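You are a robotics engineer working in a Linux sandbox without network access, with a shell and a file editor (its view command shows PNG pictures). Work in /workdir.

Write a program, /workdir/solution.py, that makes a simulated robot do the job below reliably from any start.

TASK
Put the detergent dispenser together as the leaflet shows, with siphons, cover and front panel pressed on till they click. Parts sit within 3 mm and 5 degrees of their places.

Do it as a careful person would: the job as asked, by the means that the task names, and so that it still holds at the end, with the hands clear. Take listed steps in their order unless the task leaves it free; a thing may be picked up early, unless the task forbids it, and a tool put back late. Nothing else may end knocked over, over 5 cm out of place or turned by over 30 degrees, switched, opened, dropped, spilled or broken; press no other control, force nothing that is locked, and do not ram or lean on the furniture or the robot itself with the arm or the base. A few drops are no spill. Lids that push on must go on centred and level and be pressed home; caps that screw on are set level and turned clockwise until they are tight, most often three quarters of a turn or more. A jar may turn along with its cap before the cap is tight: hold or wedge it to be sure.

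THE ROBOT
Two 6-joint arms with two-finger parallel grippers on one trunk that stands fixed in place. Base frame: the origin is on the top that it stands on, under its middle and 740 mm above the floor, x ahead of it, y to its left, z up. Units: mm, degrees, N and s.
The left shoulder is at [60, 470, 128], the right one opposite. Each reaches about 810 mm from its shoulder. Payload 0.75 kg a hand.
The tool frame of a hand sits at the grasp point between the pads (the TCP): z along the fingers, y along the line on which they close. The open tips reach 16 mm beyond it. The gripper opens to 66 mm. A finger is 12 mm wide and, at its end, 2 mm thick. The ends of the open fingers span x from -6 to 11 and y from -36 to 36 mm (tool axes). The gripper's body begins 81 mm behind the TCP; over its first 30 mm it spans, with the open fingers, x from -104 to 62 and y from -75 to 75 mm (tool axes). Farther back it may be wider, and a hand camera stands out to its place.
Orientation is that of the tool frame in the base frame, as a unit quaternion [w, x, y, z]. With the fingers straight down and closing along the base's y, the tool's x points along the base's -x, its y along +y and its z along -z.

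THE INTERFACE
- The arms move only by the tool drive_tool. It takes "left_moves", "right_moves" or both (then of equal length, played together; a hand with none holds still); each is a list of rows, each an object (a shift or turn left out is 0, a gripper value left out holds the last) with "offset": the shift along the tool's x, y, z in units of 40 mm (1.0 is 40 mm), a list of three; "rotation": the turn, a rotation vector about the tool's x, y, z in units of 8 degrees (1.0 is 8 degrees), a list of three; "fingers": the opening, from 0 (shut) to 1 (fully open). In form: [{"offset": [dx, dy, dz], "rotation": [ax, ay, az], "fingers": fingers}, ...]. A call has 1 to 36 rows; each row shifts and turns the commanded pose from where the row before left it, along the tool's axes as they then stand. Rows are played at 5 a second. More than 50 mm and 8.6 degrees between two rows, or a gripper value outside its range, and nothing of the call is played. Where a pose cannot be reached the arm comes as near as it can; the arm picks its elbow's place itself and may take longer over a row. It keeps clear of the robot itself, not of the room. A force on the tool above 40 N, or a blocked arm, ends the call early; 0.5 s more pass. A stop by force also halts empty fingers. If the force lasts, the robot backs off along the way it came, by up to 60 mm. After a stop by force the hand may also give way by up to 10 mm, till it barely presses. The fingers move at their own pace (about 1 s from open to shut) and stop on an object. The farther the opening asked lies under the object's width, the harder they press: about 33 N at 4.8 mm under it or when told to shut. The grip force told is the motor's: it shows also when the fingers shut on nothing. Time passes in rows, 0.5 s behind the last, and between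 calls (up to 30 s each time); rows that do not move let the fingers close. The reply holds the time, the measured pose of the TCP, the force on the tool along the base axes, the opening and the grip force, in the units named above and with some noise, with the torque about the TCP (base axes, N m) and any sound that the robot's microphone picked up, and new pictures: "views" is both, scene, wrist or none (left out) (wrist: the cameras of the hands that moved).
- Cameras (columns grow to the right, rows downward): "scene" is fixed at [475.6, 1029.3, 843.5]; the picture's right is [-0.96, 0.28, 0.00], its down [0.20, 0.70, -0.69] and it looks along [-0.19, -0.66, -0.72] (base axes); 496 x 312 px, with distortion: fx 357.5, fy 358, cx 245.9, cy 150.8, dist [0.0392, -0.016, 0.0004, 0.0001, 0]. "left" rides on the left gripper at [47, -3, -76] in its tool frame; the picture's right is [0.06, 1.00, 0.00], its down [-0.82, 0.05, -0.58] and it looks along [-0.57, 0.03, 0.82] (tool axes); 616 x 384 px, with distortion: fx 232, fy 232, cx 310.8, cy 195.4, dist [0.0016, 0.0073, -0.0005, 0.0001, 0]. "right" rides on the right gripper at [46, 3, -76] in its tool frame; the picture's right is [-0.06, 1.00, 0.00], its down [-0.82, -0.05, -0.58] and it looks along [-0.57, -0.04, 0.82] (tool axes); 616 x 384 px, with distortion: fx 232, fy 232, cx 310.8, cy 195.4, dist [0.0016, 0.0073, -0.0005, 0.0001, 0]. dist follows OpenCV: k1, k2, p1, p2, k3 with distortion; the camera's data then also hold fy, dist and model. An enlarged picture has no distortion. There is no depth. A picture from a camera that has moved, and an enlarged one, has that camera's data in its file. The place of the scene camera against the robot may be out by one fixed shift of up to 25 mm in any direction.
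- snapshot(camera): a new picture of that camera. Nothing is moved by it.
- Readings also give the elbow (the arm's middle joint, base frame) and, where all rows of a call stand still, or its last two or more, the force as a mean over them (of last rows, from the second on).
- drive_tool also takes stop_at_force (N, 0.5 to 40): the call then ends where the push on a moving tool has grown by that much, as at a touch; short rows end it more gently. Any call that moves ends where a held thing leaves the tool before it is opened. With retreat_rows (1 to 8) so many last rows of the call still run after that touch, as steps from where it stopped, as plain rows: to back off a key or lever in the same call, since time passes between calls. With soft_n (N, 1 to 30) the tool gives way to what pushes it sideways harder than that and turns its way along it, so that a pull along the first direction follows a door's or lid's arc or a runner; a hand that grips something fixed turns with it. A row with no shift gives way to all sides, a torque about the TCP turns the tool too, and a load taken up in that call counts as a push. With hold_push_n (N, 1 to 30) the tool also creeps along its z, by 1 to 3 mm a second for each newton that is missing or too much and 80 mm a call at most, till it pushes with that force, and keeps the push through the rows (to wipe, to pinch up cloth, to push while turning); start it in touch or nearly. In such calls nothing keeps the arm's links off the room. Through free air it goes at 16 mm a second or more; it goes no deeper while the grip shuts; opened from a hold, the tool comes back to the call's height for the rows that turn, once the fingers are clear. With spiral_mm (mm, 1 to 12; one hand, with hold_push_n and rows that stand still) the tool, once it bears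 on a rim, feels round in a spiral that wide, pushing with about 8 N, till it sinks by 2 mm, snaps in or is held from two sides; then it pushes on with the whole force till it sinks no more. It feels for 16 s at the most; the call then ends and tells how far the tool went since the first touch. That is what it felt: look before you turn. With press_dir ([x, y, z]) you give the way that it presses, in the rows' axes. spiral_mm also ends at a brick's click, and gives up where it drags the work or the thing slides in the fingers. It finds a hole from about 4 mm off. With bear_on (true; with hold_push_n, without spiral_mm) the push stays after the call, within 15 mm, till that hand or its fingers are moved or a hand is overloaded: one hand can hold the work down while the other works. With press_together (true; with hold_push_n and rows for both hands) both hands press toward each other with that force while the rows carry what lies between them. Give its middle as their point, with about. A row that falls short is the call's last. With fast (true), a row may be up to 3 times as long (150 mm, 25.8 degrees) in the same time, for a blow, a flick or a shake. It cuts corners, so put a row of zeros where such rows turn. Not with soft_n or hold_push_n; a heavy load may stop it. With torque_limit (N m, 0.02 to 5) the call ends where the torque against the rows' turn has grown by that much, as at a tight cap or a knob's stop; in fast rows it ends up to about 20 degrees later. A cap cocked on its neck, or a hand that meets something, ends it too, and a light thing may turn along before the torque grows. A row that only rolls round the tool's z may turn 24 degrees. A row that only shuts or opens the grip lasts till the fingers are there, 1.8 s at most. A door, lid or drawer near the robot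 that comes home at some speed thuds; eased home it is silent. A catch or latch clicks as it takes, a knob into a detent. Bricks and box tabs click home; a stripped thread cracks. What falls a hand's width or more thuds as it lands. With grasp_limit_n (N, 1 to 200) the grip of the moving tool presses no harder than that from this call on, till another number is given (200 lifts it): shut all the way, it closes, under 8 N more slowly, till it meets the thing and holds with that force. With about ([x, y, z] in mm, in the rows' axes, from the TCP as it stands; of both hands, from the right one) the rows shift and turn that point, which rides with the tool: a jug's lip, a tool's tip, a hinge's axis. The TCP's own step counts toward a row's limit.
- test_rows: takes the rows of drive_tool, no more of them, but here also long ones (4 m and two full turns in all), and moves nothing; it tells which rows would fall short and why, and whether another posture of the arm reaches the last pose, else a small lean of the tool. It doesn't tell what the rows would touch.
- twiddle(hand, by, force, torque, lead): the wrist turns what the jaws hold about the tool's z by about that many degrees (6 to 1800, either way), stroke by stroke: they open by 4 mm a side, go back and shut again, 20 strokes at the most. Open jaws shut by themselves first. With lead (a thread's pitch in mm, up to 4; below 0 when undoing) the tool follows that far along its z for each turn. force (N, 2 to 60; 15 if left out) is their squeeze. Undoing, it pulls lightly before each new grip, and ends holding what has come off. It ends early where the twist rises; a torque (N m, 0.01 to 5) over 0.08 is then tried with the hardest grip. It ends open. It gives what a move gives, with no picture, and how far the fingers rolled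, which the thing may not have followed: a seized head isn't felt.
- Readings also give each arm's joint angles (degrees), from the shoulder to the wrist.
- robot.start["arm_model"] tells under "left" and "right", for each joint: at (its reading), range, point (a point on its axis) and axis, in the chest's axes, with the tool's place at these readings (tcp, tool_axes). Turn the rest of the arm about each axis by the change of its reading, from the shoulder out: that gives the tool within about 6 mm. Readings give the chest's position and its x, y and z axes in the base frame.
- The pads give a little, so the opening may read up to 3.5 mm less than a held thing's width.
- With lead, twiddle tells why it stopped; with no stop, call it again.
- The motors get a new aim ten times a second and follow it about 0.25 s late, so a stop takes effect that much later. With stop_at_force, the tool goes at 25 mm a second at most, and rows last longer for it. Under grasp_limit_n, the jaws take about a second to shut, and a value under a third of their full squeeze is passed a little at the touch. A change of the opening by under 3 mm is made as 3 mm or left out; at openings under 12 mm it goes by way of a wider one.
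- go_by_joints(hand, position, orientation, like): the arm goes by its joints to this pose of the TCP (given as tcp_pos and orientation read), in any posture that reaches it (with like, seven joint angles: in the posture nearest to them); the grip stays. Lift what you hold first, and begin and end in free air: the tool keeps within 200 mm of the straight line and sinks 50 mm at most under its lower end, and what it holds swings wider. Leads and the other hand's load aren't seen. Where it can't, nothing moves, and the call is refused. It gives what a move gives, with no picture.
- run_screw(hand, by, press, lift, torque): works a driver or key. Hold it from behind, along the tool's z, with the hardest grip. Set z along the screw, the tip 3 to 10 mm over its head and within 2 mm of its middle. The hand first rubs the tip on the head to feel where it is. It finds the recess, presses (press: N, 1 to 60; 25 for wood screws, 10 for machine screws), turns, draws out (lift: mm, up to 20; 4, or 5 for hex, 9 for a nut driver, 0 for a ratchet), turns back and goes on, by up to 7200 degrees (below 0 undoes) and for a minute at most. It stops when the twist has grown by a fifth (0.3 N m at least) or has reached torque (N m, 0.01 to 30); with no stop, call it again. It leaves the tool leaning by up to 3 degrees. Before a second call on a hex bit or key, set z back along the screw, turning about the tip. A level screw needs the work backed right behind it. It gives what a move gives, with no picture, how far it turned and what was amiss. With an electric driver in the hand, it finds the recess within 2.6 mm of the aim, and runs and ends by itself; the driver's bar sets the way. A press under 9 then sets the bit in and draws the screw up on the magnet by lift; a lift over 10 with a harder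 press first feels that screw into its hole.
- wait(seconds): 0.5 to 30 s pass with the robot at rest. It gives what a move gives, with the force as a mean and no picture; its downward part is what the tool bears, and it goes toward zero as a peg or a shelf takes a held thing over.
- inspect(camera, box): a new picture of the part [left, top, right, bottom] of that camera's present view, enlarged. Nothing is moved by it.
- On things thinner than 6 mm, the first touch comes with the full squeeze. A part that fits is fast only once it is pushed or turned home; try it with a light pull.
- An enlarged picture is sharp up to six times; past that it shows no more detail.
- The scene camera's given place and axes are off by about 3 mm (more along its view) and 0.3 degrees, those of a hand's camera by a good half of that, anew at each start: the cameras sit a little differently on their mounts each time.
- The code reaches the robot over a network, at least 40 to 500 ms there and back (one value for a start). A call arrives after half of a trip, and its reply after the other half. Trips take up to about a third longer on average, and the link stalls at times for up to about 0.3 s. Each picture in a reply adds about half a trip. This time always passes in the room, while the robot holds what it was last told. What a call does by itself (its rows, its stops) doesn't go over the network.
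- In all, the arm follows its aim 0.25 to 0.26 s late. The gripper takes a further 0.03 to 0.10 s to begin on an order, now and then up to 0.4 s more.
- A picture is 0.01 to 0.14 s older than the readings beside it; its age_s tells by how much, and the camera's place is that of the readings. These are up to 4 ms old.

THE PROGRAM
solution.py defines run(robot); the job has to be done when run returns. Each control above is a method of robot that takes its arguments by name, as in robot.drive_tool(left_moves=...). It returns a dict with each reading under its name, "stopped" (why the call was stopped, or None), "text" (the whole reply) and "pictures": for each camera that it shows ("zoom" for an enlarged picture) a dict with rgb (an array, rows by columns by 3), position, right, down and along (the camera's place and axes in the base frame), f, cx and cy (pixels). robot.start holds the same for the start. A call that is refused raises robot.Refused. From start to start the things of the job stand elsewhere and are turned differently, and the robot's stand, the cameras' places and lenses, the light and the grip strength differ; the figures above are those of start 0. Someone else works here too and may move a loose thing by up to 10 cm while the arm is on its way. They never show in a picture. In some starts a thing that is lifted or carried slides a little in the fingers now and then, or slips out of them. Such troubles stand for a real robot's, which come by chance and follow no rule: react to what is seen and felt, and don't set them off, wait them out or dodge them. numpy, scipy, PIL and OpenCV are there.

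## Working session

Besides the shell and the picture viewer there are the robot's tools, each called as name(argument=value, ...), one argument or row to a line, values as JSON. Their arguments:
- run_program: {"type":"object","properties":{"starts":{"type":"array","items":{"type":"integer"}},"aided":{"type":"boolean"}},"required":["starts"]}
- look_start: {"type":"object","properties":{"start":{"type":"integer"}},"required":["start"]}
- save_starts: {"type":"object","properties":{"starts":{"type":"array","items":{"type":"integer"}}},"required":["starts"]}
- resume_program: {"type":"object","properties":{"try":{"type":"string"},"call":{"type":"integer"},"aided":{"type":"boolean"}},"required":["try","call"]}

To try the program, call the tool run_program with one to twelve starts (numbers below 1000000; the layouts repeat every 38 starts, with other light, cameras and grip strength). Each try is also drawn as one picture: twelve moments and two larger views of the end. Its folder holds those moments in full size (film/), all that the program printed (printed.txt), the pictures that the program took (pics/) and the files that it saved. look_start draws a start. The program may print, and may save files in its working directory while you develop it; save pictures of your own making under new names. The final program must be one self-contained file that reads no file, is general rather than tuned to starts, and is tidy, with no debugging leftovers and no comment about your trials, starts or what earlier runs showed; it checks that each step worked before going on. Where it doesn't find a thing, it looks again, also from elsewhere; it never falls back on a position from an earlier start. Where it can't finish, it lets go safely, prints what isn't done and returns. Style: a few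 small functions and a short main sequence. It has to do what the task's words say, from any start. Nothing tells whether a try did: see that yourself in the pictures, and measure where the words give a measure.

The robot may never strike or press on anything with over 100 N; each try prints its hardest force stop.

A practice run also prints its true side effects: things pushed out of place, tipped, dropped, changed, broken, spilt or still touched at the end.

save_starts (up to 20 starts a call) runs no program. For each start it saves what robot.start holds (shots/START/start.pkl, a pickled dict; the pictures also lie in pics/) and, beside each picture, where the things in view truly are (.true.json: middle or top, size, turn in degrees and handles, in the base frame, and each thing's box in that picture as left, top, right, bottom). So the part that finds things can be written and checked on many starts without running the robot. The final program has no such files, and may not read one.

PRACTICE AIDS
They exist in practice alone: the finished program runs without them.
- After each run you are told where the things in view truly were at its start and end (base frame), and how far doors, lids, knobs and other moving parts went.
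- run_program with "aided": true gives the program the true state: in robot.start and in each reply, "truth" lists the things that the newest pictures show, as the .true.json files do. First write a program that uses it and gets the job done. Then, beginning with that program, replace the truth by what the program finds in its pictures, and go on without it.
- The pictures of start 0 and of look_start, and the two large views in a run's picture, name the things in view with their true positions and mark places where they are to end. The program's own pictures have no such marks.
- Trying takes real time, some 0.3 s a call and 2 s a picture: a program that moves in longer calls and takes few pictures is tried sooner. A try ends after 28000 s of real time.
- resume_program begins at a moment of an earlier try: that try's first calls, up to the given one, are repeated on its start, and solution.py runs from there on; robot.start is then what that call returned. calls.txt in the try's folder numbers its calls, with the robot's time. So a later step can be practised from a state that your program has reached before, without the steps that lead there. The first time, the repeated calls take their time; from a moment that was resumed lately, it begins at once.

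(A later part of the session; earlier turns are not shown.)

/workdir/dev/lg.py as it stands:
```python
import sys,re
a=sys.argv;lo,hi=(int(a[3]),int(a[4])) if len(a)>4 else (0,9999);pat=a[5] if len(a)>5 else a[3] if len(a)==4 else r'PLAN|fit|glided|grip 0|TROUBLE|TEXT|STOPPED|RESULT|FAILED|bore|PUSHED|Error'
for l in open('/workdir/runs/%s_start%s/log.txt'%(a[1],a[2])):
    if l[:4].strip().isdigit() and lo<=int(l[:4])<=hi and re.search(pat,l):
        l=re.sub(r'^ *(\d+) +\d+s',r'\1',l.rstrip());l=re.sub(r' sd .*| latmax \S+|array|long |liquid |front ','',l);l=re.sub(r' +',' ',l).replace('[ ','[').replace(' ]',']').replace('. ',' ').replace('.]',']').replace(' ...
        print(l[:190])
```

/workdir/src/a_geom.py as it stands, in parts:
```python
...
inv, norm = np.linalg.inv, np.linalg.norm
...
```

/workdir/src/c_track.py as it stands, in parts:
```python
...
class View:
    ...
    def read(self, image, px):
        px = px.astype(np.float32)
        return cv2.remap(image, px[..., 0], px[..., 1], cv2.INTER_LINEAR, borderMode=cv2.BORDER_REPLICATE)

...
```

```bash
cd /workdir; cat dev/t17.py dev/bench.py; ls runs/021_start8 | head -20; python3 dev/lg.py 021 8 | head -150
```

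```text
exec(open('/workdir/dev/load.py').read())
class FA(Arm):
    def __init__(s):
        s.base=inv(pose((343,237,0))@turn('z',-135)@shift(0,25,0))@pose(SHOULDERS['left']);s.zero=np.zeros(6);s.q=np.array([-30,0,90,0,80,0.]);s.width=66
for run in sys.argv[1:]:
    V=[v for v in views_of(run) if v.survey];P=leaflet();t=time.time();out=[]
    for k in range(0,len(V),2):
        r=recognise(P,V[:k+2],V[k:k+2])
        for p in P:
            c=sorted([f for f in r if f[1] is p],key=lambda f:-f[0])
            if c:
                o=[f[0] for f in c if not p.alike(f[2],c[0][2])]
                out.append('%s %.2f/%.2f%s'%(p.name[:1]+p.name.split()[-1][:3],c[0][0],max(o+[0]),'' if p.pose is not None else 'X'))
    print(run,'%.0fs'%(time.time()-t),' '.join(out))
    pickle.dump([p.pose for p in P],open('/workdir/runs/%s/poses.pkl'%run,'wb'))
    for p in P:
        if p.pose is None: print('  MISSING',p.name);continue
        if p in P[:2]:print('   ',p.name,ptxt(p.pose))
# replays recorded fits against the truth: bench.py verbose-name runs... [-- statements]
import os
os.environ['OMP_NUM_THREADS']=os.environ['OPENBLAS_NUM_THREADS']='1'
exec(open('/workdir/dev/load.py').read())
cv2.setNumThreads(1)
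A=sys.argv[2:];ex=A[A.index('--')+1:] if '--' in A else [];runs=A[:A.index('--')] if '--' in A else A
for a in ex: exec(a)
from multiprocessing import Pool
P={p.name:p for p in leaflet()};SH=[TRAY,BOARD,DIVIDER,BAFFLE,INSERT,SIPHON,COVER,PANEL]
def one(run):
    V=views_of(run);F=pickle.load(open('runs/%s/fits.pkl'%run,'rb'));out=[];n={};seen=set()
    for c,name,vi,guess,spread,others,k,T,m,tr in F:
        part=P[name]
        if tr is None or c in seen or n.get(name,0)>25: continue
        t=tr[0]+(0,-1.3*('panel' in name and abs(T[2,2])>.9),.6)
        if norm(apply(guess,part.middle)-t)>9: continue
        seen.add(c);n[name]=n.get(name,0)+1
        f=fit_part([V[i] for i in vi],part,guess,spread,[(SH[j],U) for j,U in others],**k)
        out.append((run,c,name,len(vi),apply(T,part.middle)-t,m,apply(f.pose,part.middle)-t,f.match,between(T,f.pose)))
    return out
if __name__=='__main__':
    t=time.time();by={}
    for run,c,name,nv,e0,m0,e1,m1,d in sum(Pool(2).map(one,runs),[]):
        by.setdefault((name.split()[-1],nv),[]).append((norm(e0),m0,norm(e1),m1))
        if sys.argv[1] in name and (norm(e1)>2.5 or norm(d)>1.5): print(run[-2:],c,name[-8:],nv,e0.round(1),'%.2f'%m0,'->',e1.round(1),'%.2f'%m1,d[3:].round(1))
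    for n in sorted(by):
        d=np.array(by[n]);print('%-8s %d n%3d'%(*n,len(d)),'old %.2f bad %d m%.2f'%(np.median(d[:,0]),(d[:,0]>2.7).sum(),d[:,1].mean()),'| new %.2f bad %d m%.2f min %.2f'%(np.median(d[:,2]),(d[:,2]>2.7).sum(),d[:,3].mean(),d[:,3].min()))
    print('%.0fs'%(time.time()-t))
calls.txt
film
film.png
fits.pkl
log.txt
pics
printed.txt
rec.pkl
solution.py
v0002_locate_0.jpg
v0017_search_0.jpg
v0017_search_1.jpg
v0017_search_2.jpg
v0017_search_3.jpg
v0020_locate_0.jpg
v0024_fit_0.jpg
v0042_fit_0.jpg
v0053_fit_0.jpg
v0058_fit_0.jpg
v0074_fit_0.jpg
20 PLAN divider grip 3 [-184.1 38.2 37.4] [-8.6 -0.2 179.8] to [-176 -120.9 18.9] [0 0 90] False q [-17 31 83 -2 67 -55] [-2 4 124 -2 51 41]
24 fit divider m0.67 n480 [-213.1 42.6 18.3] [81.5 0 89] step [-0.4 0.1 -0.7 0.1 -0.8 0.2] err [-0.6 -0.3 -0.2]
24 fit divider m0.64 n484 [-165.7 35.5 19.2] [-98.5 0 91] step [-0.4 0.2 -0.1 0 -0.8 0.2] err [-0.6 -0.3 -0.3]
36 glided left 1.5 off [-0.4 0.4 1.5 0.1 0 0.2] w23.7 9.7:0 6.1:3 3.6:4 1.5:6 1.4:6 1.4:10 1.5:3
38 grip 0 -> 9.0
42 fit divider m0.57 n347 [-173.4 -120 51.1] [-0.5 0 104.6] step [0.3 1.3 2 14.1 0.1 -0.1] err [-0.4 1.3 -2.9]
48 glided left 7.5 off [0 0 7.5 0 0 -0.1] w9.0 14.4:2 11.5:3 8.9:4 7.5:11 7.5:1
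53 fit divider m0.83 n340 [-176.3 -123.3 18.6] [0.3 0 89.1] step [-0.4 -2.3 0.2 -1 0 0.4] err [-0.8 -0.6 0]
53 PLAN divider grip 17 [-176.1 -161.1 35.9] [-89.6 52.1 -180] to [8 0 15.4] [-90 0 0] True q [27 4 148 -87 48 142] [-60 20 106 36 70 55]
58 fit divider m0.78 n542 [-176.9 -123.5 18.5] [0.3 0 89.1] step [-0.6 -0.2 -0.1 0.1 0 -0.1] err [-1.4 -0.9 -0.1]
58 fit divider m0.70 n578 [-176.6 -171.5 19.2] [-179.7 0 90.9] step [-0.6 -0.2 -0.2 0.1 0 -0] err [-1.3 -0.9 -0.1]
67 glided left 0.4 off [-1.1 1.5 2.6 0.7 0.1 0.2] w23.7 21.4:1 17.2:4 12.1:5 8.2:3 4.3:5 2.0:4 0.4:7
68 grip 0 -> 9.0
74 fit divider m0.62 n599 [5.1 -2.6 72.7] [-100.9 -0.9 -0.6] step [-0.5 -0.4 -0.3 -0.1 -0.1 0.3] err [-0.3 0.1 0.7]
80 fit divider m0.61 n576 [8 -0.2 69.6] [-101.3 -0.2 -0.2] step [-0.1 -0.5 0.1 0 0 0.3] err [-0.4 -0.6 0.6]
85 glided left 0.1 off [0.1 0.3 0.1 0.2 -0.1 0.4] w9.0 10.4:2 7.1:3 2.1:3 0.1:1
89 fit divider m0.62 n547 [7.5 0.4 56.9] [-90.3 0.2 -0.3] step [-0.1 -0.5 -0.1 0 0 -0.3] err [0.5 -0.2 0.9]
93 glided left 0.4 off [0.1 0.8 0.4 -0.1 0.2 0] w9.0 9.9:4 4.7:4 0.4:3
95 fit divider m0.62 n525 [7.8 0.4 43.6] [-89.8 -0.3 -0.5] step [-0.3 -0.5 0 -0.3 0.4 -0.1] err [0.2 -0.7 0.6]
113 glided left 4.0 off [-0.3 0.7 4 0.1 0.5 -0] w8.6 11.1:4 8.5:2 4.4:4 3.9:9 3.8:12 3.8:15 4.0:0
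118 fit divider m0.59 n521 [7.1 0.5 15.2] [-90 0.1 -1.5] step [-0.3 -0.2 -0.3 0 1 -0] err [0 -0.7 0.2]
118 fit divider m0.58 n494 [7.1 0.6 15.2] [-90 0.1 -1.5] step [-0.9 0.6 -0.2 0.1 1.5 -0] err [0 -0.7 0.2]
118 RESULT divider True [-0.87 0.55 -0.18 0.13 1.5 -0.02] False (([7.8, 1.2, 39]), 135.0, 0, [15.0, 63.0])
118 PLAN baffle grip 1 [-155.4 -5.2 56.2] [-90 1 -179.6] to [-38 0 15.4] [0 0 0] True q [-18 20 97 -3 63 26] [-34 14 104 -2 61 -80]
122 fit baffle m0.76 n236 [-155.2 -4.8 11.7] [-90 0.2 0] step [-0.1 -0.4 -0.5 -0.8 0.3 -0.1] err [-0.4 -0.4 0.7]
134 glided left 0.1 off [-0.1 0.1 0.1 0.3 0 0.1] w16.6 14.7:3 11.8:2 4.9:3 2.5:2 0.1:3
135 grip 0 -> 2.2
139 fit baffle m0.55 n232 [-38.1 -0.1 75.9] [-18 0.6 -0.4] step [0.5 -0.1 0.7 -0.3 0.4 0.2] err [0.4 -0.4 0.9]
142 fit baffle m0.57 n234 [-38.9 0.5 69.9] [-18.2 0.2 -0.3] step [0 0.1 -0.1 -0.4 0.2 0.2] err [0.2 -0.6 0.9]
150 glided left 0.8 off [-0.5 -0.5 0.8 0 0.1 0.1] w2.2 8.3:2 6.9:3 5.0:3 3.0:3 0.8:3
153 fit baffle m0.56 n199 [-37.3 -0.8 55.3] [0.2 -0.5 -0.1] step [0.4 0 0.3 -0.5 -0.5 0.3] err [-0.1 -0.5 1.3]
159 glided left 0.2 off [0.4 -0.2 0.2 -0.1 0 0] w2.2 9.6:2 6.9:3 4.1:4 0.2:3
161 fit baffle m0.54 n173 [-38.5 -0.3 43.8] [0 0.7 -0] step [-0.8 0 0.1 -0.4 0.8 0.4] err [0.1 -0.8 1.8]
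173 glided left 4.9 off [0.3 0.8 4.9 0.3 -0.1 0] w2.2 19.0:4 15.0:4 10.9:4 6.9:4 5.3:9 4.8:12 4.9:4
178 fit baffle m0.58 n230 [-37.5 0.3 15.6] [0.3 0.1 -0.4] step [0.2 -0.8 -0.7 -0.7 0.1 0.3] err [0.1 -0.7 0.6]
178 fit baffle m0.59 n236 [-37.5 0.3 15.6] [0.3 0.2 -0.4] step [0.5 0.3 0.2 -0.4 0.2 0.3] err [0 -0.7 0.6]
178 RESULT baffle True [0.47 0.29 0.2 -0.42 0.17 0.31] False (([-37.5, 1.2, 42]), 45.0, 0, [15.0, 69.0])
178 PLAN bleach insert grip 1 [180.6 -20.2 52.7] [-0.1 1.1 178.7] to [46 45 15.4] [0 0 0] True q [-66 16 103 -1 62 -113] [-46 21 95 -2 64 -92]
181 fit bleach insert m0.57 n390 [180.1 -19.7 12.3] [0.1 1.2 1.5] step [0.3 1.4 -0.4 2.8 0.1 0.1] err [0.2 -0.1 1.3]
186 glided left -0.0 off [0.2 0.4 0 0.1 0 -0.5] w65.6 14.1:4 4.9:3 -0.0:4
187 grip 0 -> 50.6
192 fit bleach insert m0.50 n747 [43.9 45.5 74.4] [-0.2 -0.7 -0.9] step [-0.1 -0.7 -0.9 -1.1 -0.4 0.1] err [-0.2 -1.3 0.4]
199 fit bleach insert m0.52 n745 [46.6 44.6 68.7] [-0.2 -0.4 -0.3] step [0.1 -0.6 0.2 -1.1 -0.1 0.1] err [-0.2 -1 0.7]
222 glided left 4.4 off [-0.6 0.8 4.4 0.3 0 -0] w50.6 11.1:3 8.5:3 4.7:4 4.4:8 4.3:11 4.3:14 4.4:0
228 fit bleach insert m0.64 n586 [46 45.7 15.4] [0.5 -0.5 -0.3] step [0.6 -0.3 -0.4 -0.6 -0.6 0.5] err [0.5 -1.2 0.4]
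228 fit bleach insert m0.64 n586 [46 45.7 15.4] [0.5 -0.5 -0.4] step [0 0.7 0 -0.4 -0.5 0.5] err [0.5 -1.3 0.4]
228 RESULT bleach insert True [0 0.73 -0.04 -0.34 -0.55 0.46] False (([45.3, 47.1, 35]), -134.0, 0, [15.0, 55.0])
228 PLAN softener insert grip 0 [150.3 80.4 53.2] [-61.5 2.2 -178.4] to [46 -45 15.4] [0 0 0] True q [-58 28 83 -2 65 -43] [-46 6 117 -2 57 87]
231 fit softener insert m0.58 n405 [150.7 81.3 11.7] [118.4 -0.8 -0.2] step [0.2 -1 -1.5 -1.9 0.6 0] err [0.9 -0.1 0.7]
236 glided left 0.3 off [-0.9 1.5 0.3 0.5 0.1 -0] w65.3 14.3:3 6.7:4 0.3:3
237 grip 0 -> 50.2
243 fit softener insert m0.47 n727 [46.6 -44.4 77.2] [0.2 -0.7 0] step [0.1 -0.6 0.3 -0.3 -0.6 0.2] err [1 -1.1 0.2]
248 fit softener insert m0.50 n725 [47.2 -45 70.2] [0.3 -0.4 0.3] step [0.1 -0.7 -0.2 -0.3 0 0.4] err [1 -1 0.2]
269 glided left 3.0 off [-0.4 1.1 3 0.3 0.1 0.1] w50.2 10.8:3 6.5:3 4.2:7 3.3:10 2.9:12 2.9:14 3.0:1
275 fit softener insert m0.61 n560 [45.4 -43.7 15.3] [-0.3 0 -0.1] step [-0.1 0 0.9 -0.4 -0.1 -0.4] err [0.9 -1 0.3]
275 fit softener insert m0.61 n560 [45.4 -43.7 15.3] [-0.3 -0.1 -0.1] step [-0.6 1.3 -0.1 -0.1 -0.1 -0.3] err [0.9 -1 0.3]
275 RESULT softener insert True [-0.59 1.28 -0.12 -0.06 -0.02 -0.27] False (([44.5, -42.7, 35]), -135.0, 0, [15.0, 55.0])
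279 fit bleach siphon m0.59 n48 [211 -117 11.8] [-119.8 -1.4 2.1] step [0.6 -1.4 0.3 -2.3 -1.3 0.1] err [0.6 -1.5 0.2]
279 bore 35 0.015
279 PLAN bleach siphon grip 40 [210.2 -115.5 49.7] [120.2 2.5 -179.8] to [45.8 45.9 19.4] [30 0 0] True q [-76 5 120 -4 57 119] [-46 21 94 -2 65 -2]
282 fit bleach siphon m0.76 n92 [210.2 -115.5 11.5] [-119.8 0.5 -0.4] step [-0.8 1.5 -0.2 2.9 1.2 0] err [0.2 -0.9 0]
290 glided left 0.0 off [-0.3 -0.3 0 0.1 0 -0.1] w28.2 14.3:3 7.1:3 4.1:3 0.0:3
291 grip 0 -> 14.7
297 fit bleach siphon m0.57 n96 [47.9 45.5 55] [30.1 -0.2 -0] step [0.3 0.3 -3.1 0.7 -0.1 0] err [-0.2 -0.2 0.5]
306 fit bleach siphon m0.59 n94 [46.8 46.5 52.3] [30 -0.3 0.5] step [0.3 0 0.2 0.3 -0.1 0] err [0.1 -0.7 0.8]
323 glided left 5.3 off [0 1.1 5.3 0.5 -0.1 0.2] w14.7 14.3:3 9.3:3 6.8:3 5.3:6 5.2:9 5.0:13 5.3:3
328 TEXT heard: snap
329 glided left 8.3 off [-0.3 0.9 8.3 0.3 0.1 -0.1] w14.7 9.4:2 9.2:8 9.2:7 9.0:11 8.1:11 8.3:4
336 fit bleach siphon m0.69 n151 [45.5 46.8 20.1] [29.9 0 0.1] step [0.1 -0.2 0.4 -0.2 0 0] err [0.3 -0.3 0.6]
336 fit bleach siphon m0.69 n151 [45.5 46.8 20.1] [30 0 0.1] step [-0.3 1 0.7 0.1 0 -0] err [0.2 -0.3 0.6]
336 RESULT bleach siphon True [-0.27 0.95 0.68 0.09 0.04 -0] True (([45.3, 47.1, 37]), 21.0, 0, [19.0, 54.0])
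341 fit softener siphon m0.76 n92 [139.1 -151.8 19.3] [170.3 0 88.9] step [-0.2 1.2 -0.1 0.4 -0.1 -0.4] err [0.6 0.8 0.6]
341 bore 0 0.064
347 fit softener siphon m0.71 n92 [139.4 -153.1 19.6] [170.4 0 90.2] step [0.3 -1.3 0.3 -1.2 0.2 0.1] err [1 -0.5 0.5]
347 bore 35 0.205
347 PLAN softener siphon grip 3 [141.1 -143.2 29.6] [-99.6 -0.2 180] to [113.6 -119.4 19.4] [75 0 90] False q [-67 -3 135 -2 48 -14] [-65 -1 132 -2 48 -97]
351 fit softener siphon m0.01 n92 [146.2 -118.7 19.6] [-10.1 0 90.5] step [1 -0.1 0.1 0.7 -0.1 -0.5] err [-90.9 19.9 0.4]
351 TROUBLE the softener siphon isn't where it was expected
378 fit softener siphon m0.78 n92 [216.2 -157.1 19.3] [93.1 0 89.2] step [-0.9 0.2 -0.3 0.1 -1.5 0.2] err [-0.5 -0.3 0.6]
378 bore 0 0.280
383 fit softener siphon m0.72 n92 [218 -157.9 19.1] [93.2 0 86.9] step [1.8 -0.8 -0.2 0.1 -2.3 0] err [1.3 -1.1 1.1]
383 bore 35 0.063
383 PLAN softener siphon grip 2 [242.4 -156.6 30.5] [-176.8 3.1 -180] to [113.6 -119.4 19.4] [75 0 90] False q [-84 3 128 -5 48 48] [-65 -1 132 -2 49 83]
387 fit softener siphon m0.79 n92 [217.1 -156.7 19.4] [93.2 0 88.4] step [-0.8 1.2 0.2 -0.1 1.5 0.1] err [0.5 0.1 0.9]
396 glided left -0.4 off [0.7 0.7 -0.4 -0.1 0.2 0] w27.5 21.8:3 18.4:4 13.7:4 10.4:4 5.4:4 1.4:4 -0.4:1
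397 grip 0 -> 13.8
399 locate l FAILED m0.87 n82 [0 0 0 0 0 0]
400 fit softener siphon m0.82 n55 [115.6 -122.2 46.4] [75.5 0 90] step [-0.1 -0.4 -0.7 0.1 0.4 0.3] err [0.4 -0.5 0.4]
406 glided left 8.1 off [2 -1.2 8.1 -0.3 -0.4 0.2] w13.8 15.0:4 11.3:3 8.2:7 8.1:17 8.1:-0
411 fit softener siphon m0.77 n85 [116.2 -120.7 19.2] [74.9 0.2 89] step [0.6 0 -0.1 -0.1 -0.6 -0.3] err [0.9 -0.6 0.5]
411 PLAN softener siphon grip 8 [144.9 -128.4 30.1] [164.8 -36 -179.8] to [74 -132.1 11.4] [-135 0 0] False q [-88 10 126 32 67 40] [-93 1 151 66 60 -148]
415 fit softener siphon m0.73 n92 [117.4 -121 18.8] [74.9 0.2 84.6] step [1.2 -0.3 -0.4 -1.1 -4.2 -0] err [2.1 -0.8 1.4]
425 glided left -1.1 off [-0.6 -0.5 -1 -0.4 0.1 0.2] w27.8 20.4:4 15.9:3 13.2:4 9.2:4 5.4:4 1.5:2 -1.1:1
426 grip 0 -> 13.8
431 fit softener siphon m0.66 n52 [72.8 -129.4 41.8] [-134.8 -0.8 -0.7] step [0.3 0.1 -0.7 0.1 0 0] err [0.3 -0.5 0.3]
437 glided left 7.7 off [0 -0.2 7.7 0.7 0.2 0.3] w13.8 17.8:5 13.4:5 8.6:4 7.7:17 7.7:4
442 fit softener siphon m0.72 n69 [73.1 -131 11.4] [-134.7 -0.1 -0.8] step [-0.7 1 0.2 -0.2 0.4 0] err [-0.9 0.6 -0.1]
442 PLAN softener siphon grip 41 [73.5 -131.3 49.4] [-74.7 0.6 179.5] to [45.4 -43.7 19.4] [-150 0 0] True q [-54 -7 135 -1 52 -26] [-47 6 116 -2 58 -3]
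446 fit softener siphon m0.71 n92 [74.5 -132.2 11.4] [-134.7 0 -0] step [1.4 -1.2 0 -0.5 -0.6 -0] err [0.3 -0.4 -0.1]
451 glided left 0.1 off [0.3 0 0.1 0 -0.2 0] w27.8 12.2:3 5.9:4 0.1:4
452 grip 0 -> 15.0
457 fit softener siphon m0.63 n83 [47.2 -44.9 57.7] [-150.2 -0.3 0] step [-0.1 -0.4 -0.6 0.2 0.5 -0] err [-0.1 -0.7 0.2]
462 fit softener siphon m0.61 n84 [46.3 -43.9 52.1] [-150.2 0.4 0] step [-0.1 0 -0.1 0 0.5 -0] err [0.2 -1.3 0.6]
477 glided left 5.5 off [0.2 0.7 5.5 0.3 0 -0] w15.0 18.7:3 14.5:4 9.8:4 6.5:3 5.1:9 5.0:13 5.5:0
484 TEXT heard: snap
485 glided left 8.4 off [0.1 0.7 8.4 0.2 -0.1 -0] w15.0 9.2:7 9.0:12 9.0:13 8.6:16 8.5:19 7.9:20 8.4:1
492 fit softener siphon m0.59 n145 [45.5 -43.4 19.9] [-150 0 0.3] step [-0.1 -0.5 0.1 -0.4 -0.1 -0] err [0.1 -1.3 0.4]
492 fit softener siphon m0.59 n145 [45.5 -43.4 19.9] [-150 0 0.3] step [0.1 0.3 0.5 -0.3 -0.2 0] err [0.1 -1.3 0.4]
492 RESULT softener siphon True [0.06 0.33 0.49 -0.27 -0.19 0] True (([45.3, -42 , 37]), 99.0, 0, [19.0, 54.0])
492 PLAN cover grip 1 [296.2 -5.8 37.6] [179.9 0.9 179.7] to [46 0 58.3] [0 0 0] True q [-78 27 89 -3 64 55] [-46 11 103 -2 65 -93]
495 fit cover m0.75 n690 [295.8 -5.1 11.9] [180 -0.1 -0.1] step [-0.8 0.6 1.3 -0.2 1 0.1] err [0.9 -0.6 0.4]
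501 glided left 0.2 off [-0.2 0.1 0.2 0.3 -0.1 0.1] w25.9 13.2:3 7.1:3 0.2:3
502 grip 0 -> 10.9
506 fit cover m0.63 n1295 [47.6 -1.9 77.4] [0.1 -0.5 -0.7] step [-0.2 0.6 0.5 -0.1 0 0.2] err [0.1 -0.1 0.9]
513 fit cover m0.63 n1293 [46.3 -0.4 72] [-0.2 0.4 -0.2] step [-0.2 0.3 0 0 0.4 0.2] err [0.4 -0.1 0.5]
522 glided left 6.3 off [-0.2 1.5 6.3 0.4 0 0] w10.9 9.2:2 8.0:2 6.2:5 6.0:10 5.9:11 5.7:13 6.3:-0
531 TEXT heard: snap
532 glided left 9.1 off [0 1.2 9.1 0.7 0 0] w10.9 9.8:13 9.8:14 9.8:15 9.8:17 9.7:16 8.9:20 9.1:1
537 fit cover m0.64 n1285 [45.9 0.6 59] [0.1 -0.2 0.1] step [-0.1 -0.9 -0.4 -0.6 -0.2 0.1] err [-0.1 -0.6 0.5]
537 fit cover m0.65 n1285 [45.9 0.6 58.9] [0.1 -0.2 0.1] step [-0.1 0.6 0.6 0.1 -0.2 0.1] err [-0.1 -0.6 0.4]
537 RESULT cover True [-0.1 0.63 0.65 0.11 -0.17 0.1] True (([46 , 1.2, 71]), 45.0, 0, [58.0, 83.0])
537 PLAN panel grip 26 [-306.4 -67.6 45] [178.6 -37.4 179.5] to [-145.3 -110.8 11.4] [135 0 0] False q [-9 18 110 49 38 88] [23 9 133 -53 73 142]
541 fit panel m0.73 n505 [-351.1 -10.9 27.5] [88.5 0.1 90] step [-0.4 0.3 -0.8 -0.5 -0.4 0.2] err [-0.4 -0.2 1.1]
541 fit panel m0.57 n496 [-279 -12.8 27.1] [-91.5 -0.1 89.5] step [-0.3 0.5 -0.7 -0.5 0.1 0.2] err [-0.3 -0.2 1]
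552 glided left -0.3 off [-1.2 0.9 0.6 0.1 0.1 -0.2] w29.8 21.8:4 18.6:5 13.6:4 8.0:4 5.8:4 1.4:4 -0.3:4
553 grip 0 -> 15.4
558 fit panel m0.69 n250 [-144.8 -112.9 41.3] [134.8 0.7 6] step [-2 -3.1 -2.1 -5.2 4.2 -0] err [-1.5 -0.5 1]
564 glided left 7.7 off [0.6 -0.5 7.7 0.8 -0.4 -0.3] w15.4 16.3:3 12.9:3 8.7:3 7.6:9 7.7:2
569 fit panel m0.69 n436 [-142.8 -109.9 11.4] [135.1 0 -1.3] step [1.4 0.7 -0.2 0.1 -0.5 0.3] err [-0.3 -0.4 0.4]
569 PLAN panel grip 0 [-138.3 -105.4 75.6] [-44.9 0 -178.7] to [0 -114 11.4] [0 0 0] True q [-12 2 118 -3 60 -13] [-36 -9 130 -2 58 97]
574 fit panel m0.78 n285 [-141.9 -111.2 13.9] [134.8 2.1 -0.9] step [0.9 -1.3 2.5 -1.8 -1.2 -0.3] err [-0.2 -0.6 2.9]
579 glided left -0.5 off [-0.1 0.5 -0.5 -0.2 0 -0.1] w25.9 13.2:3 4.1:4 -0.5:3
580 grip 0 -> 15.4
584 fit panel m0.63 n551 [0.9 -116.1 58.3] [-0.1 -2.2 0] step [1.3 -0.4 -1.7 0.1 -2.1 0.1] err [0.3 -1.3 0.3]
589 fit panel m0.62 n556 [-1 -114.3 54.7] [-0.2 0.3 -0.3] step [-0.3 -0.5 0.5 0.1 0.1 0.1] err [-0.1 -0.7 -0.3]
599 glided left 35.9 off [1.3 0.8 35.9 0.4 -0.3 -0.2] w15.4 43.6:3 39.6:3 37.4:10 36.9:12 35.9:11 35.8:13 35.9:-0
606 fit panel m0.64 n551 [-2.2 -114.2 56] [0 2.8 -1] step [-2.7 -1.7 -0.1 -1.1 2.7 -0] err [0.2 -1.6 -0.1]
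606 PUSHED 4.6
616 glided left 33.7 off [2.1 0.3 33.7 0.2 -0.3 -0.2] w15.4 39.5:3 37.4:8 37.1:9 36.5:11 35.1:11 33.6:13 33.7:-1
619 fit panel m0.63 n515 [-5.4 -115.8 56.2] [-0.1 5.2 -0.8] step [-5 -2.2 0.3 -1.5 5.4 -0] err [-0.1 -1.9 0.1]
619 PUSHED 9.6
625 glided left 37.6 off [0.3 1 37.6 0.2 -0.2 0.1] w15.4 45.0:2 41.0:3 38.0:5 37.5:15 37.6:1
629 fit panel m0.63 n525 [-1.1 -115.1 54.6] [0.4 0.5 -0.3] step [-0.4 -2 -0.2 -1.4 0.4 0.1] err [-0.1 -1.5 -0.4]
635 glided left 37.4 off [0.1 1.3 37.4 0.5 0 -0] w15.4 43.9:2 39.7:3 37.6:5 37.3:17 37.4:4
639 fit panel m0.64 n529 [-0.1 -114.7 55.4] [0.3 0.3 0.3] step [-0.1 -1.8 -0.5 -1.3 0.1 0.1] err [0.1 -2.2 0.4]
645 glided left 37.4 off [-0.2 1.2 37.4 0.3 0.2 -0.2] w15.4 45.2:3 41.4:3 37.5:6 37.2:17 37.4:2
650 fit panel m0.62 n535 [0.2 -112.9 54.9] [0 -0.2 0.7] step [0.2 -1.1 -0.6 -0.8 -0.2 0.1] err [0.8 -1.4 -0.1]
666 glided left 5.6 off [-0.2 0.4 5.6 0.4 0.1 0.1] w15.4 18.1:3 14.3:3 10.0:3 5.8:3 5.3:12 5.2:15 5.6:-1
672 TEXT heard: snap
673 glided left 8.5 off [-0.5 0.3 8.5 0.5 0.2 0] w15.4 9.5:2 9.2:11 9.2:15 9.1:16 9.0:21 8.2:24 8.5:-2
```

```bash
cd /workdir; cat > dev/t27.py <<'EOF'
exec(open('/workdir/dev/load.py').read())
for run in ('021_start8','021_start34','021_start39','021_start33'):
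    R,V=pickle.load(open('runs/%s/rec.pkl'%run,'rb'))
    M=[m for m in R if m[0]=='move' and m[2]=='left']
    d=np.array([m[4]-m[3] for m in M]);big=np.array([0]+[norm(a[3]-b[3])>8 for a,b in zip(M,M[1:])],bool)
    print(run,len(M),big.sum());print(' 50',np.percentile(abs(d[big]),50,axis=0),' 90',np.percentile(abs(d[big]),90,axis=0),'max',abs(d[big]).max(0))
EOF
python3 dev/t27.py; ls runs | tr '\n' ' '; python3 dev/lg.py 021 34 FOUND | head -30
```

```text
021_start8 429 63
 50 [0.11 0.16 0.19 0.31 0.15 0.22]  90 [0.42 0.44 0.5  0.83 0.46 0.67] max [0.71 0.87 1.11 1.52 0.73 1.13]
021_start34 755 89
 50 [0.18 0.25 0.24 0.36 0.19 0.23]  90 [0.48 0.6  0.6  1.04 0.45 0.52] max [1.75 0.87 1.07 3.45 1.27 2.25]
021_start39 174 40
 50 [0.33 0.32 0.3  0.49 0.15 0.21]  90 [0.99 0.81 0.77 1.03 0.59 0.48] max [2.94 1.32 2.02 1.44 1.24 1.9 ]
021_start33 983 202
 50 [0.19 0.31 0.31 0.49 0.22 0.21]  90 [0.56 0.88 0.89 1.26 0.62 0.75] max [1.67 1.88 3.09 2.24 1.82 1.6 ]
002_start1 004_start6 005_start28 006_start28 007_start0 007_start1 007_start2 008_start1 008_start10 008_start12 008_start2 008_start24 008_start25 008_start27 008_start34 009_start24 010_start21 010_start9 011_start21 011_start28 011_start9 012_start1 012_start27 012_start28 012_start33 013_start28 013_start33 014_start28 015_start28 016_start104 016_start142 016_start180 016_start66 017_start1 017_start10 017_start13 017_start2 017_start24 017_start27 017_start31 017_start34 018_start10 018_start20 018_start24 018_start25 018_start27 018_start31 018_start34 018_start39 019_start20 019_start31 019_start34 019_start39 020_start20 020_start31 020_start34 020_start39 021_start33 021_start34 021_start39 021_start8 16 FOUND divider [-211.1 -68.8 19] [126.6 0 87.6] mid [-191.9 -54.5 20] truth (([-190.2, -54 , 19]), -8.0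, 90, [11.0, 26.0])
16 FOUND baffle [-155.2 -4.8 11.7] [89.9 -0.4 -0.5] mid [-155.4 -5 38.7] truth (([-154.9, -4.5, 38]), -45.0, 0, [11.0, 65.0])
16 FOUND bleach insert [154 -14 54.5] [-81.1 -0.6 176.2] mid [152.7 -14.4 34.5] truth (([152.7, -13.7, 31]), 144.0, 0, [11.0, 51.0])
16 FOUND softener insert [179.4 76 16.2] [-179.9 -1.3 -9.9] mid [179.8 72.6 35.9] truth (([180.3, 70.5, 31]), -135.0, 0, [11.0, 51.0])
16 FOUND bleach siphon [232.3 -144.6 19.4] [-137.6 0 88.8] mid [220.5 -131.7 19.8] truth (([220.6, -131.1, 19]), -4.0, 90, [11.0, 27.0])
16 FOUND softener siphon [120.4 -136.1 19.1] [131.5 14.3 84.9] mid [133.2 -124.3 20.6] truth (([132.9, -124 , 19]), -91.0, 90, [11.0, 27.0])
16 FOUND cover [295.6 -5.3 12.8] [-180 0.4 -0.1] mid [295.6 -5.3 25.3] truth (([295.6, -5.2, 24]), -135.0, 0, [11.0, 36.0])
16 FOUND panel [-298.2 -5.1 11.9] [-90.1 0 0.1] mid [-299.6 -5.1 47.9] truth (([-298.4, -5.2, 47]), 135.0, 0, [11.0, 83.0])
324 FOUND divider [109.6 -114.1 13] [-149 0.4 29] mid [103.5 -104.3 34] truth (([103.2, -104.2, 33]), 76.0, 29, [8.0, 57.0])
324 FOUND baffle [-155.3 -5 11.8] [-90 -0.4 0.4] mid [-155.5 -4.8 38.8] truth (([-154.9, -4.5, 38]), -45.0, 0, [11.0, 65.0])
324 FOUND bleach insert [157.4 -11.8 12.8] [100.9 0.1 -3.8] mid [156.1 -12 32.8] truth (([154.9, -11.6, 31]), 146.0, 0, [11.0, 51.0])
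324 FOUND softener insert [180.3 70.1 11.7] [180 0.3 -0.1] mid [180.2 70.1 31.7] truth (([180.3, 70.5, 31]), -135.0, 0, [11.0, 51.0])
324 FOUND bleach siphon [235.1 -142.3 19.4] [-139.3 -0.3 86.8] mid [223.7 -129 20.4] truth (([222.7, -127.5, 19]), -93.0, 90, [8.0, 30.0])
324 FOUND softener siphon [117.7 -134.3 19.3] [131.9 0.1 87.7] mid [130.7 -122.7 20] truth (([130.8, -121.9, 19]), 0.0, 89, [8.0, 30.0])
324 FOUND cover [295.7 -5.2 13.1] [179.8 0.6 0.3] mid [295.6 -5.1 25.6] truth (([294.9, -4.5, 24]), -135.0, 0, [11.0, 36.0])
324 FOUND panel [-298.2 -5.6 14.1] [-89.7 -0.5 -0.4] mid [-299.3 -5.4 50.1] truth (([-299.1, -4.5, 47]), 135.0, 0, [11.0, 83.0])
676 FOUND softener insert [134 -3.7 12.3] [175.5 -0.7 2] mid [134.3 -3 32.3] truth (([134.4, -1 , 31]), -139.0, 0, [11.0, 51.0])
676 FOUND bleach siphon [235.1 -142.1 20.2] [-138.4 0 91.5] mid [223.5 -129 19.7] truth (([224.2, -127.5, 19]), -93.0, 90, [8.0, 30.0])
676 FOUND softener siphon [143 -111.8 19.4] [-47.7 0.1 88.1] mid [130.1 -123.6 20] truth (([130.8, -121.9, 19]), 0.0, 89, [8.0, 30.0])
676 FOUND cover [295.7 -5.9 12.8] [-179.9 0.8 -0.9] mid [295.5 -6.1 25.3] truth (([295.6, -5.2, 24]), -135.0, 0, [11.0, 36.0])
676 FOUND panel [-298.5 -5.7 13.5] [-90.1 0.2 -0.5] mid [-299.6 -5.8 49.5] truth (([-298.4, -5.2, 47]), 135.0, 0, [11.0, 83.0])
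791 FOUND bleach siphon [252.8 -171.2 19.4] [-116.2 -0.2 84.7] mid [237.2 -163.5 21] truth (([236.9, -162.9, 19]), 110.0, 89, [8.0, 30.0])
791 FOUND softener siphon [143.4 -112 19.4] [-48 0 90] mid [130.4 -123.7 19.4] truth (([130.8, -121.9, 19]), 0.0, 89, [8.0, 30.0])
791 FOUND cover [296.2 -5.6 13.1] [180 0.8 -0.4] mid [296 -5.7 25.6] truth (([294.9, -4.5, 24]), -135.0, 0, [11.0, 36.0])
791 FOUND panel [-298 -5.2 12.3] [-90.2 0.5 -0.3] mid [-299.2 -5.6 48.3] truth (([-298.4, -5.2, 47]), 135.0, 0, [11.0, 83.0])
```

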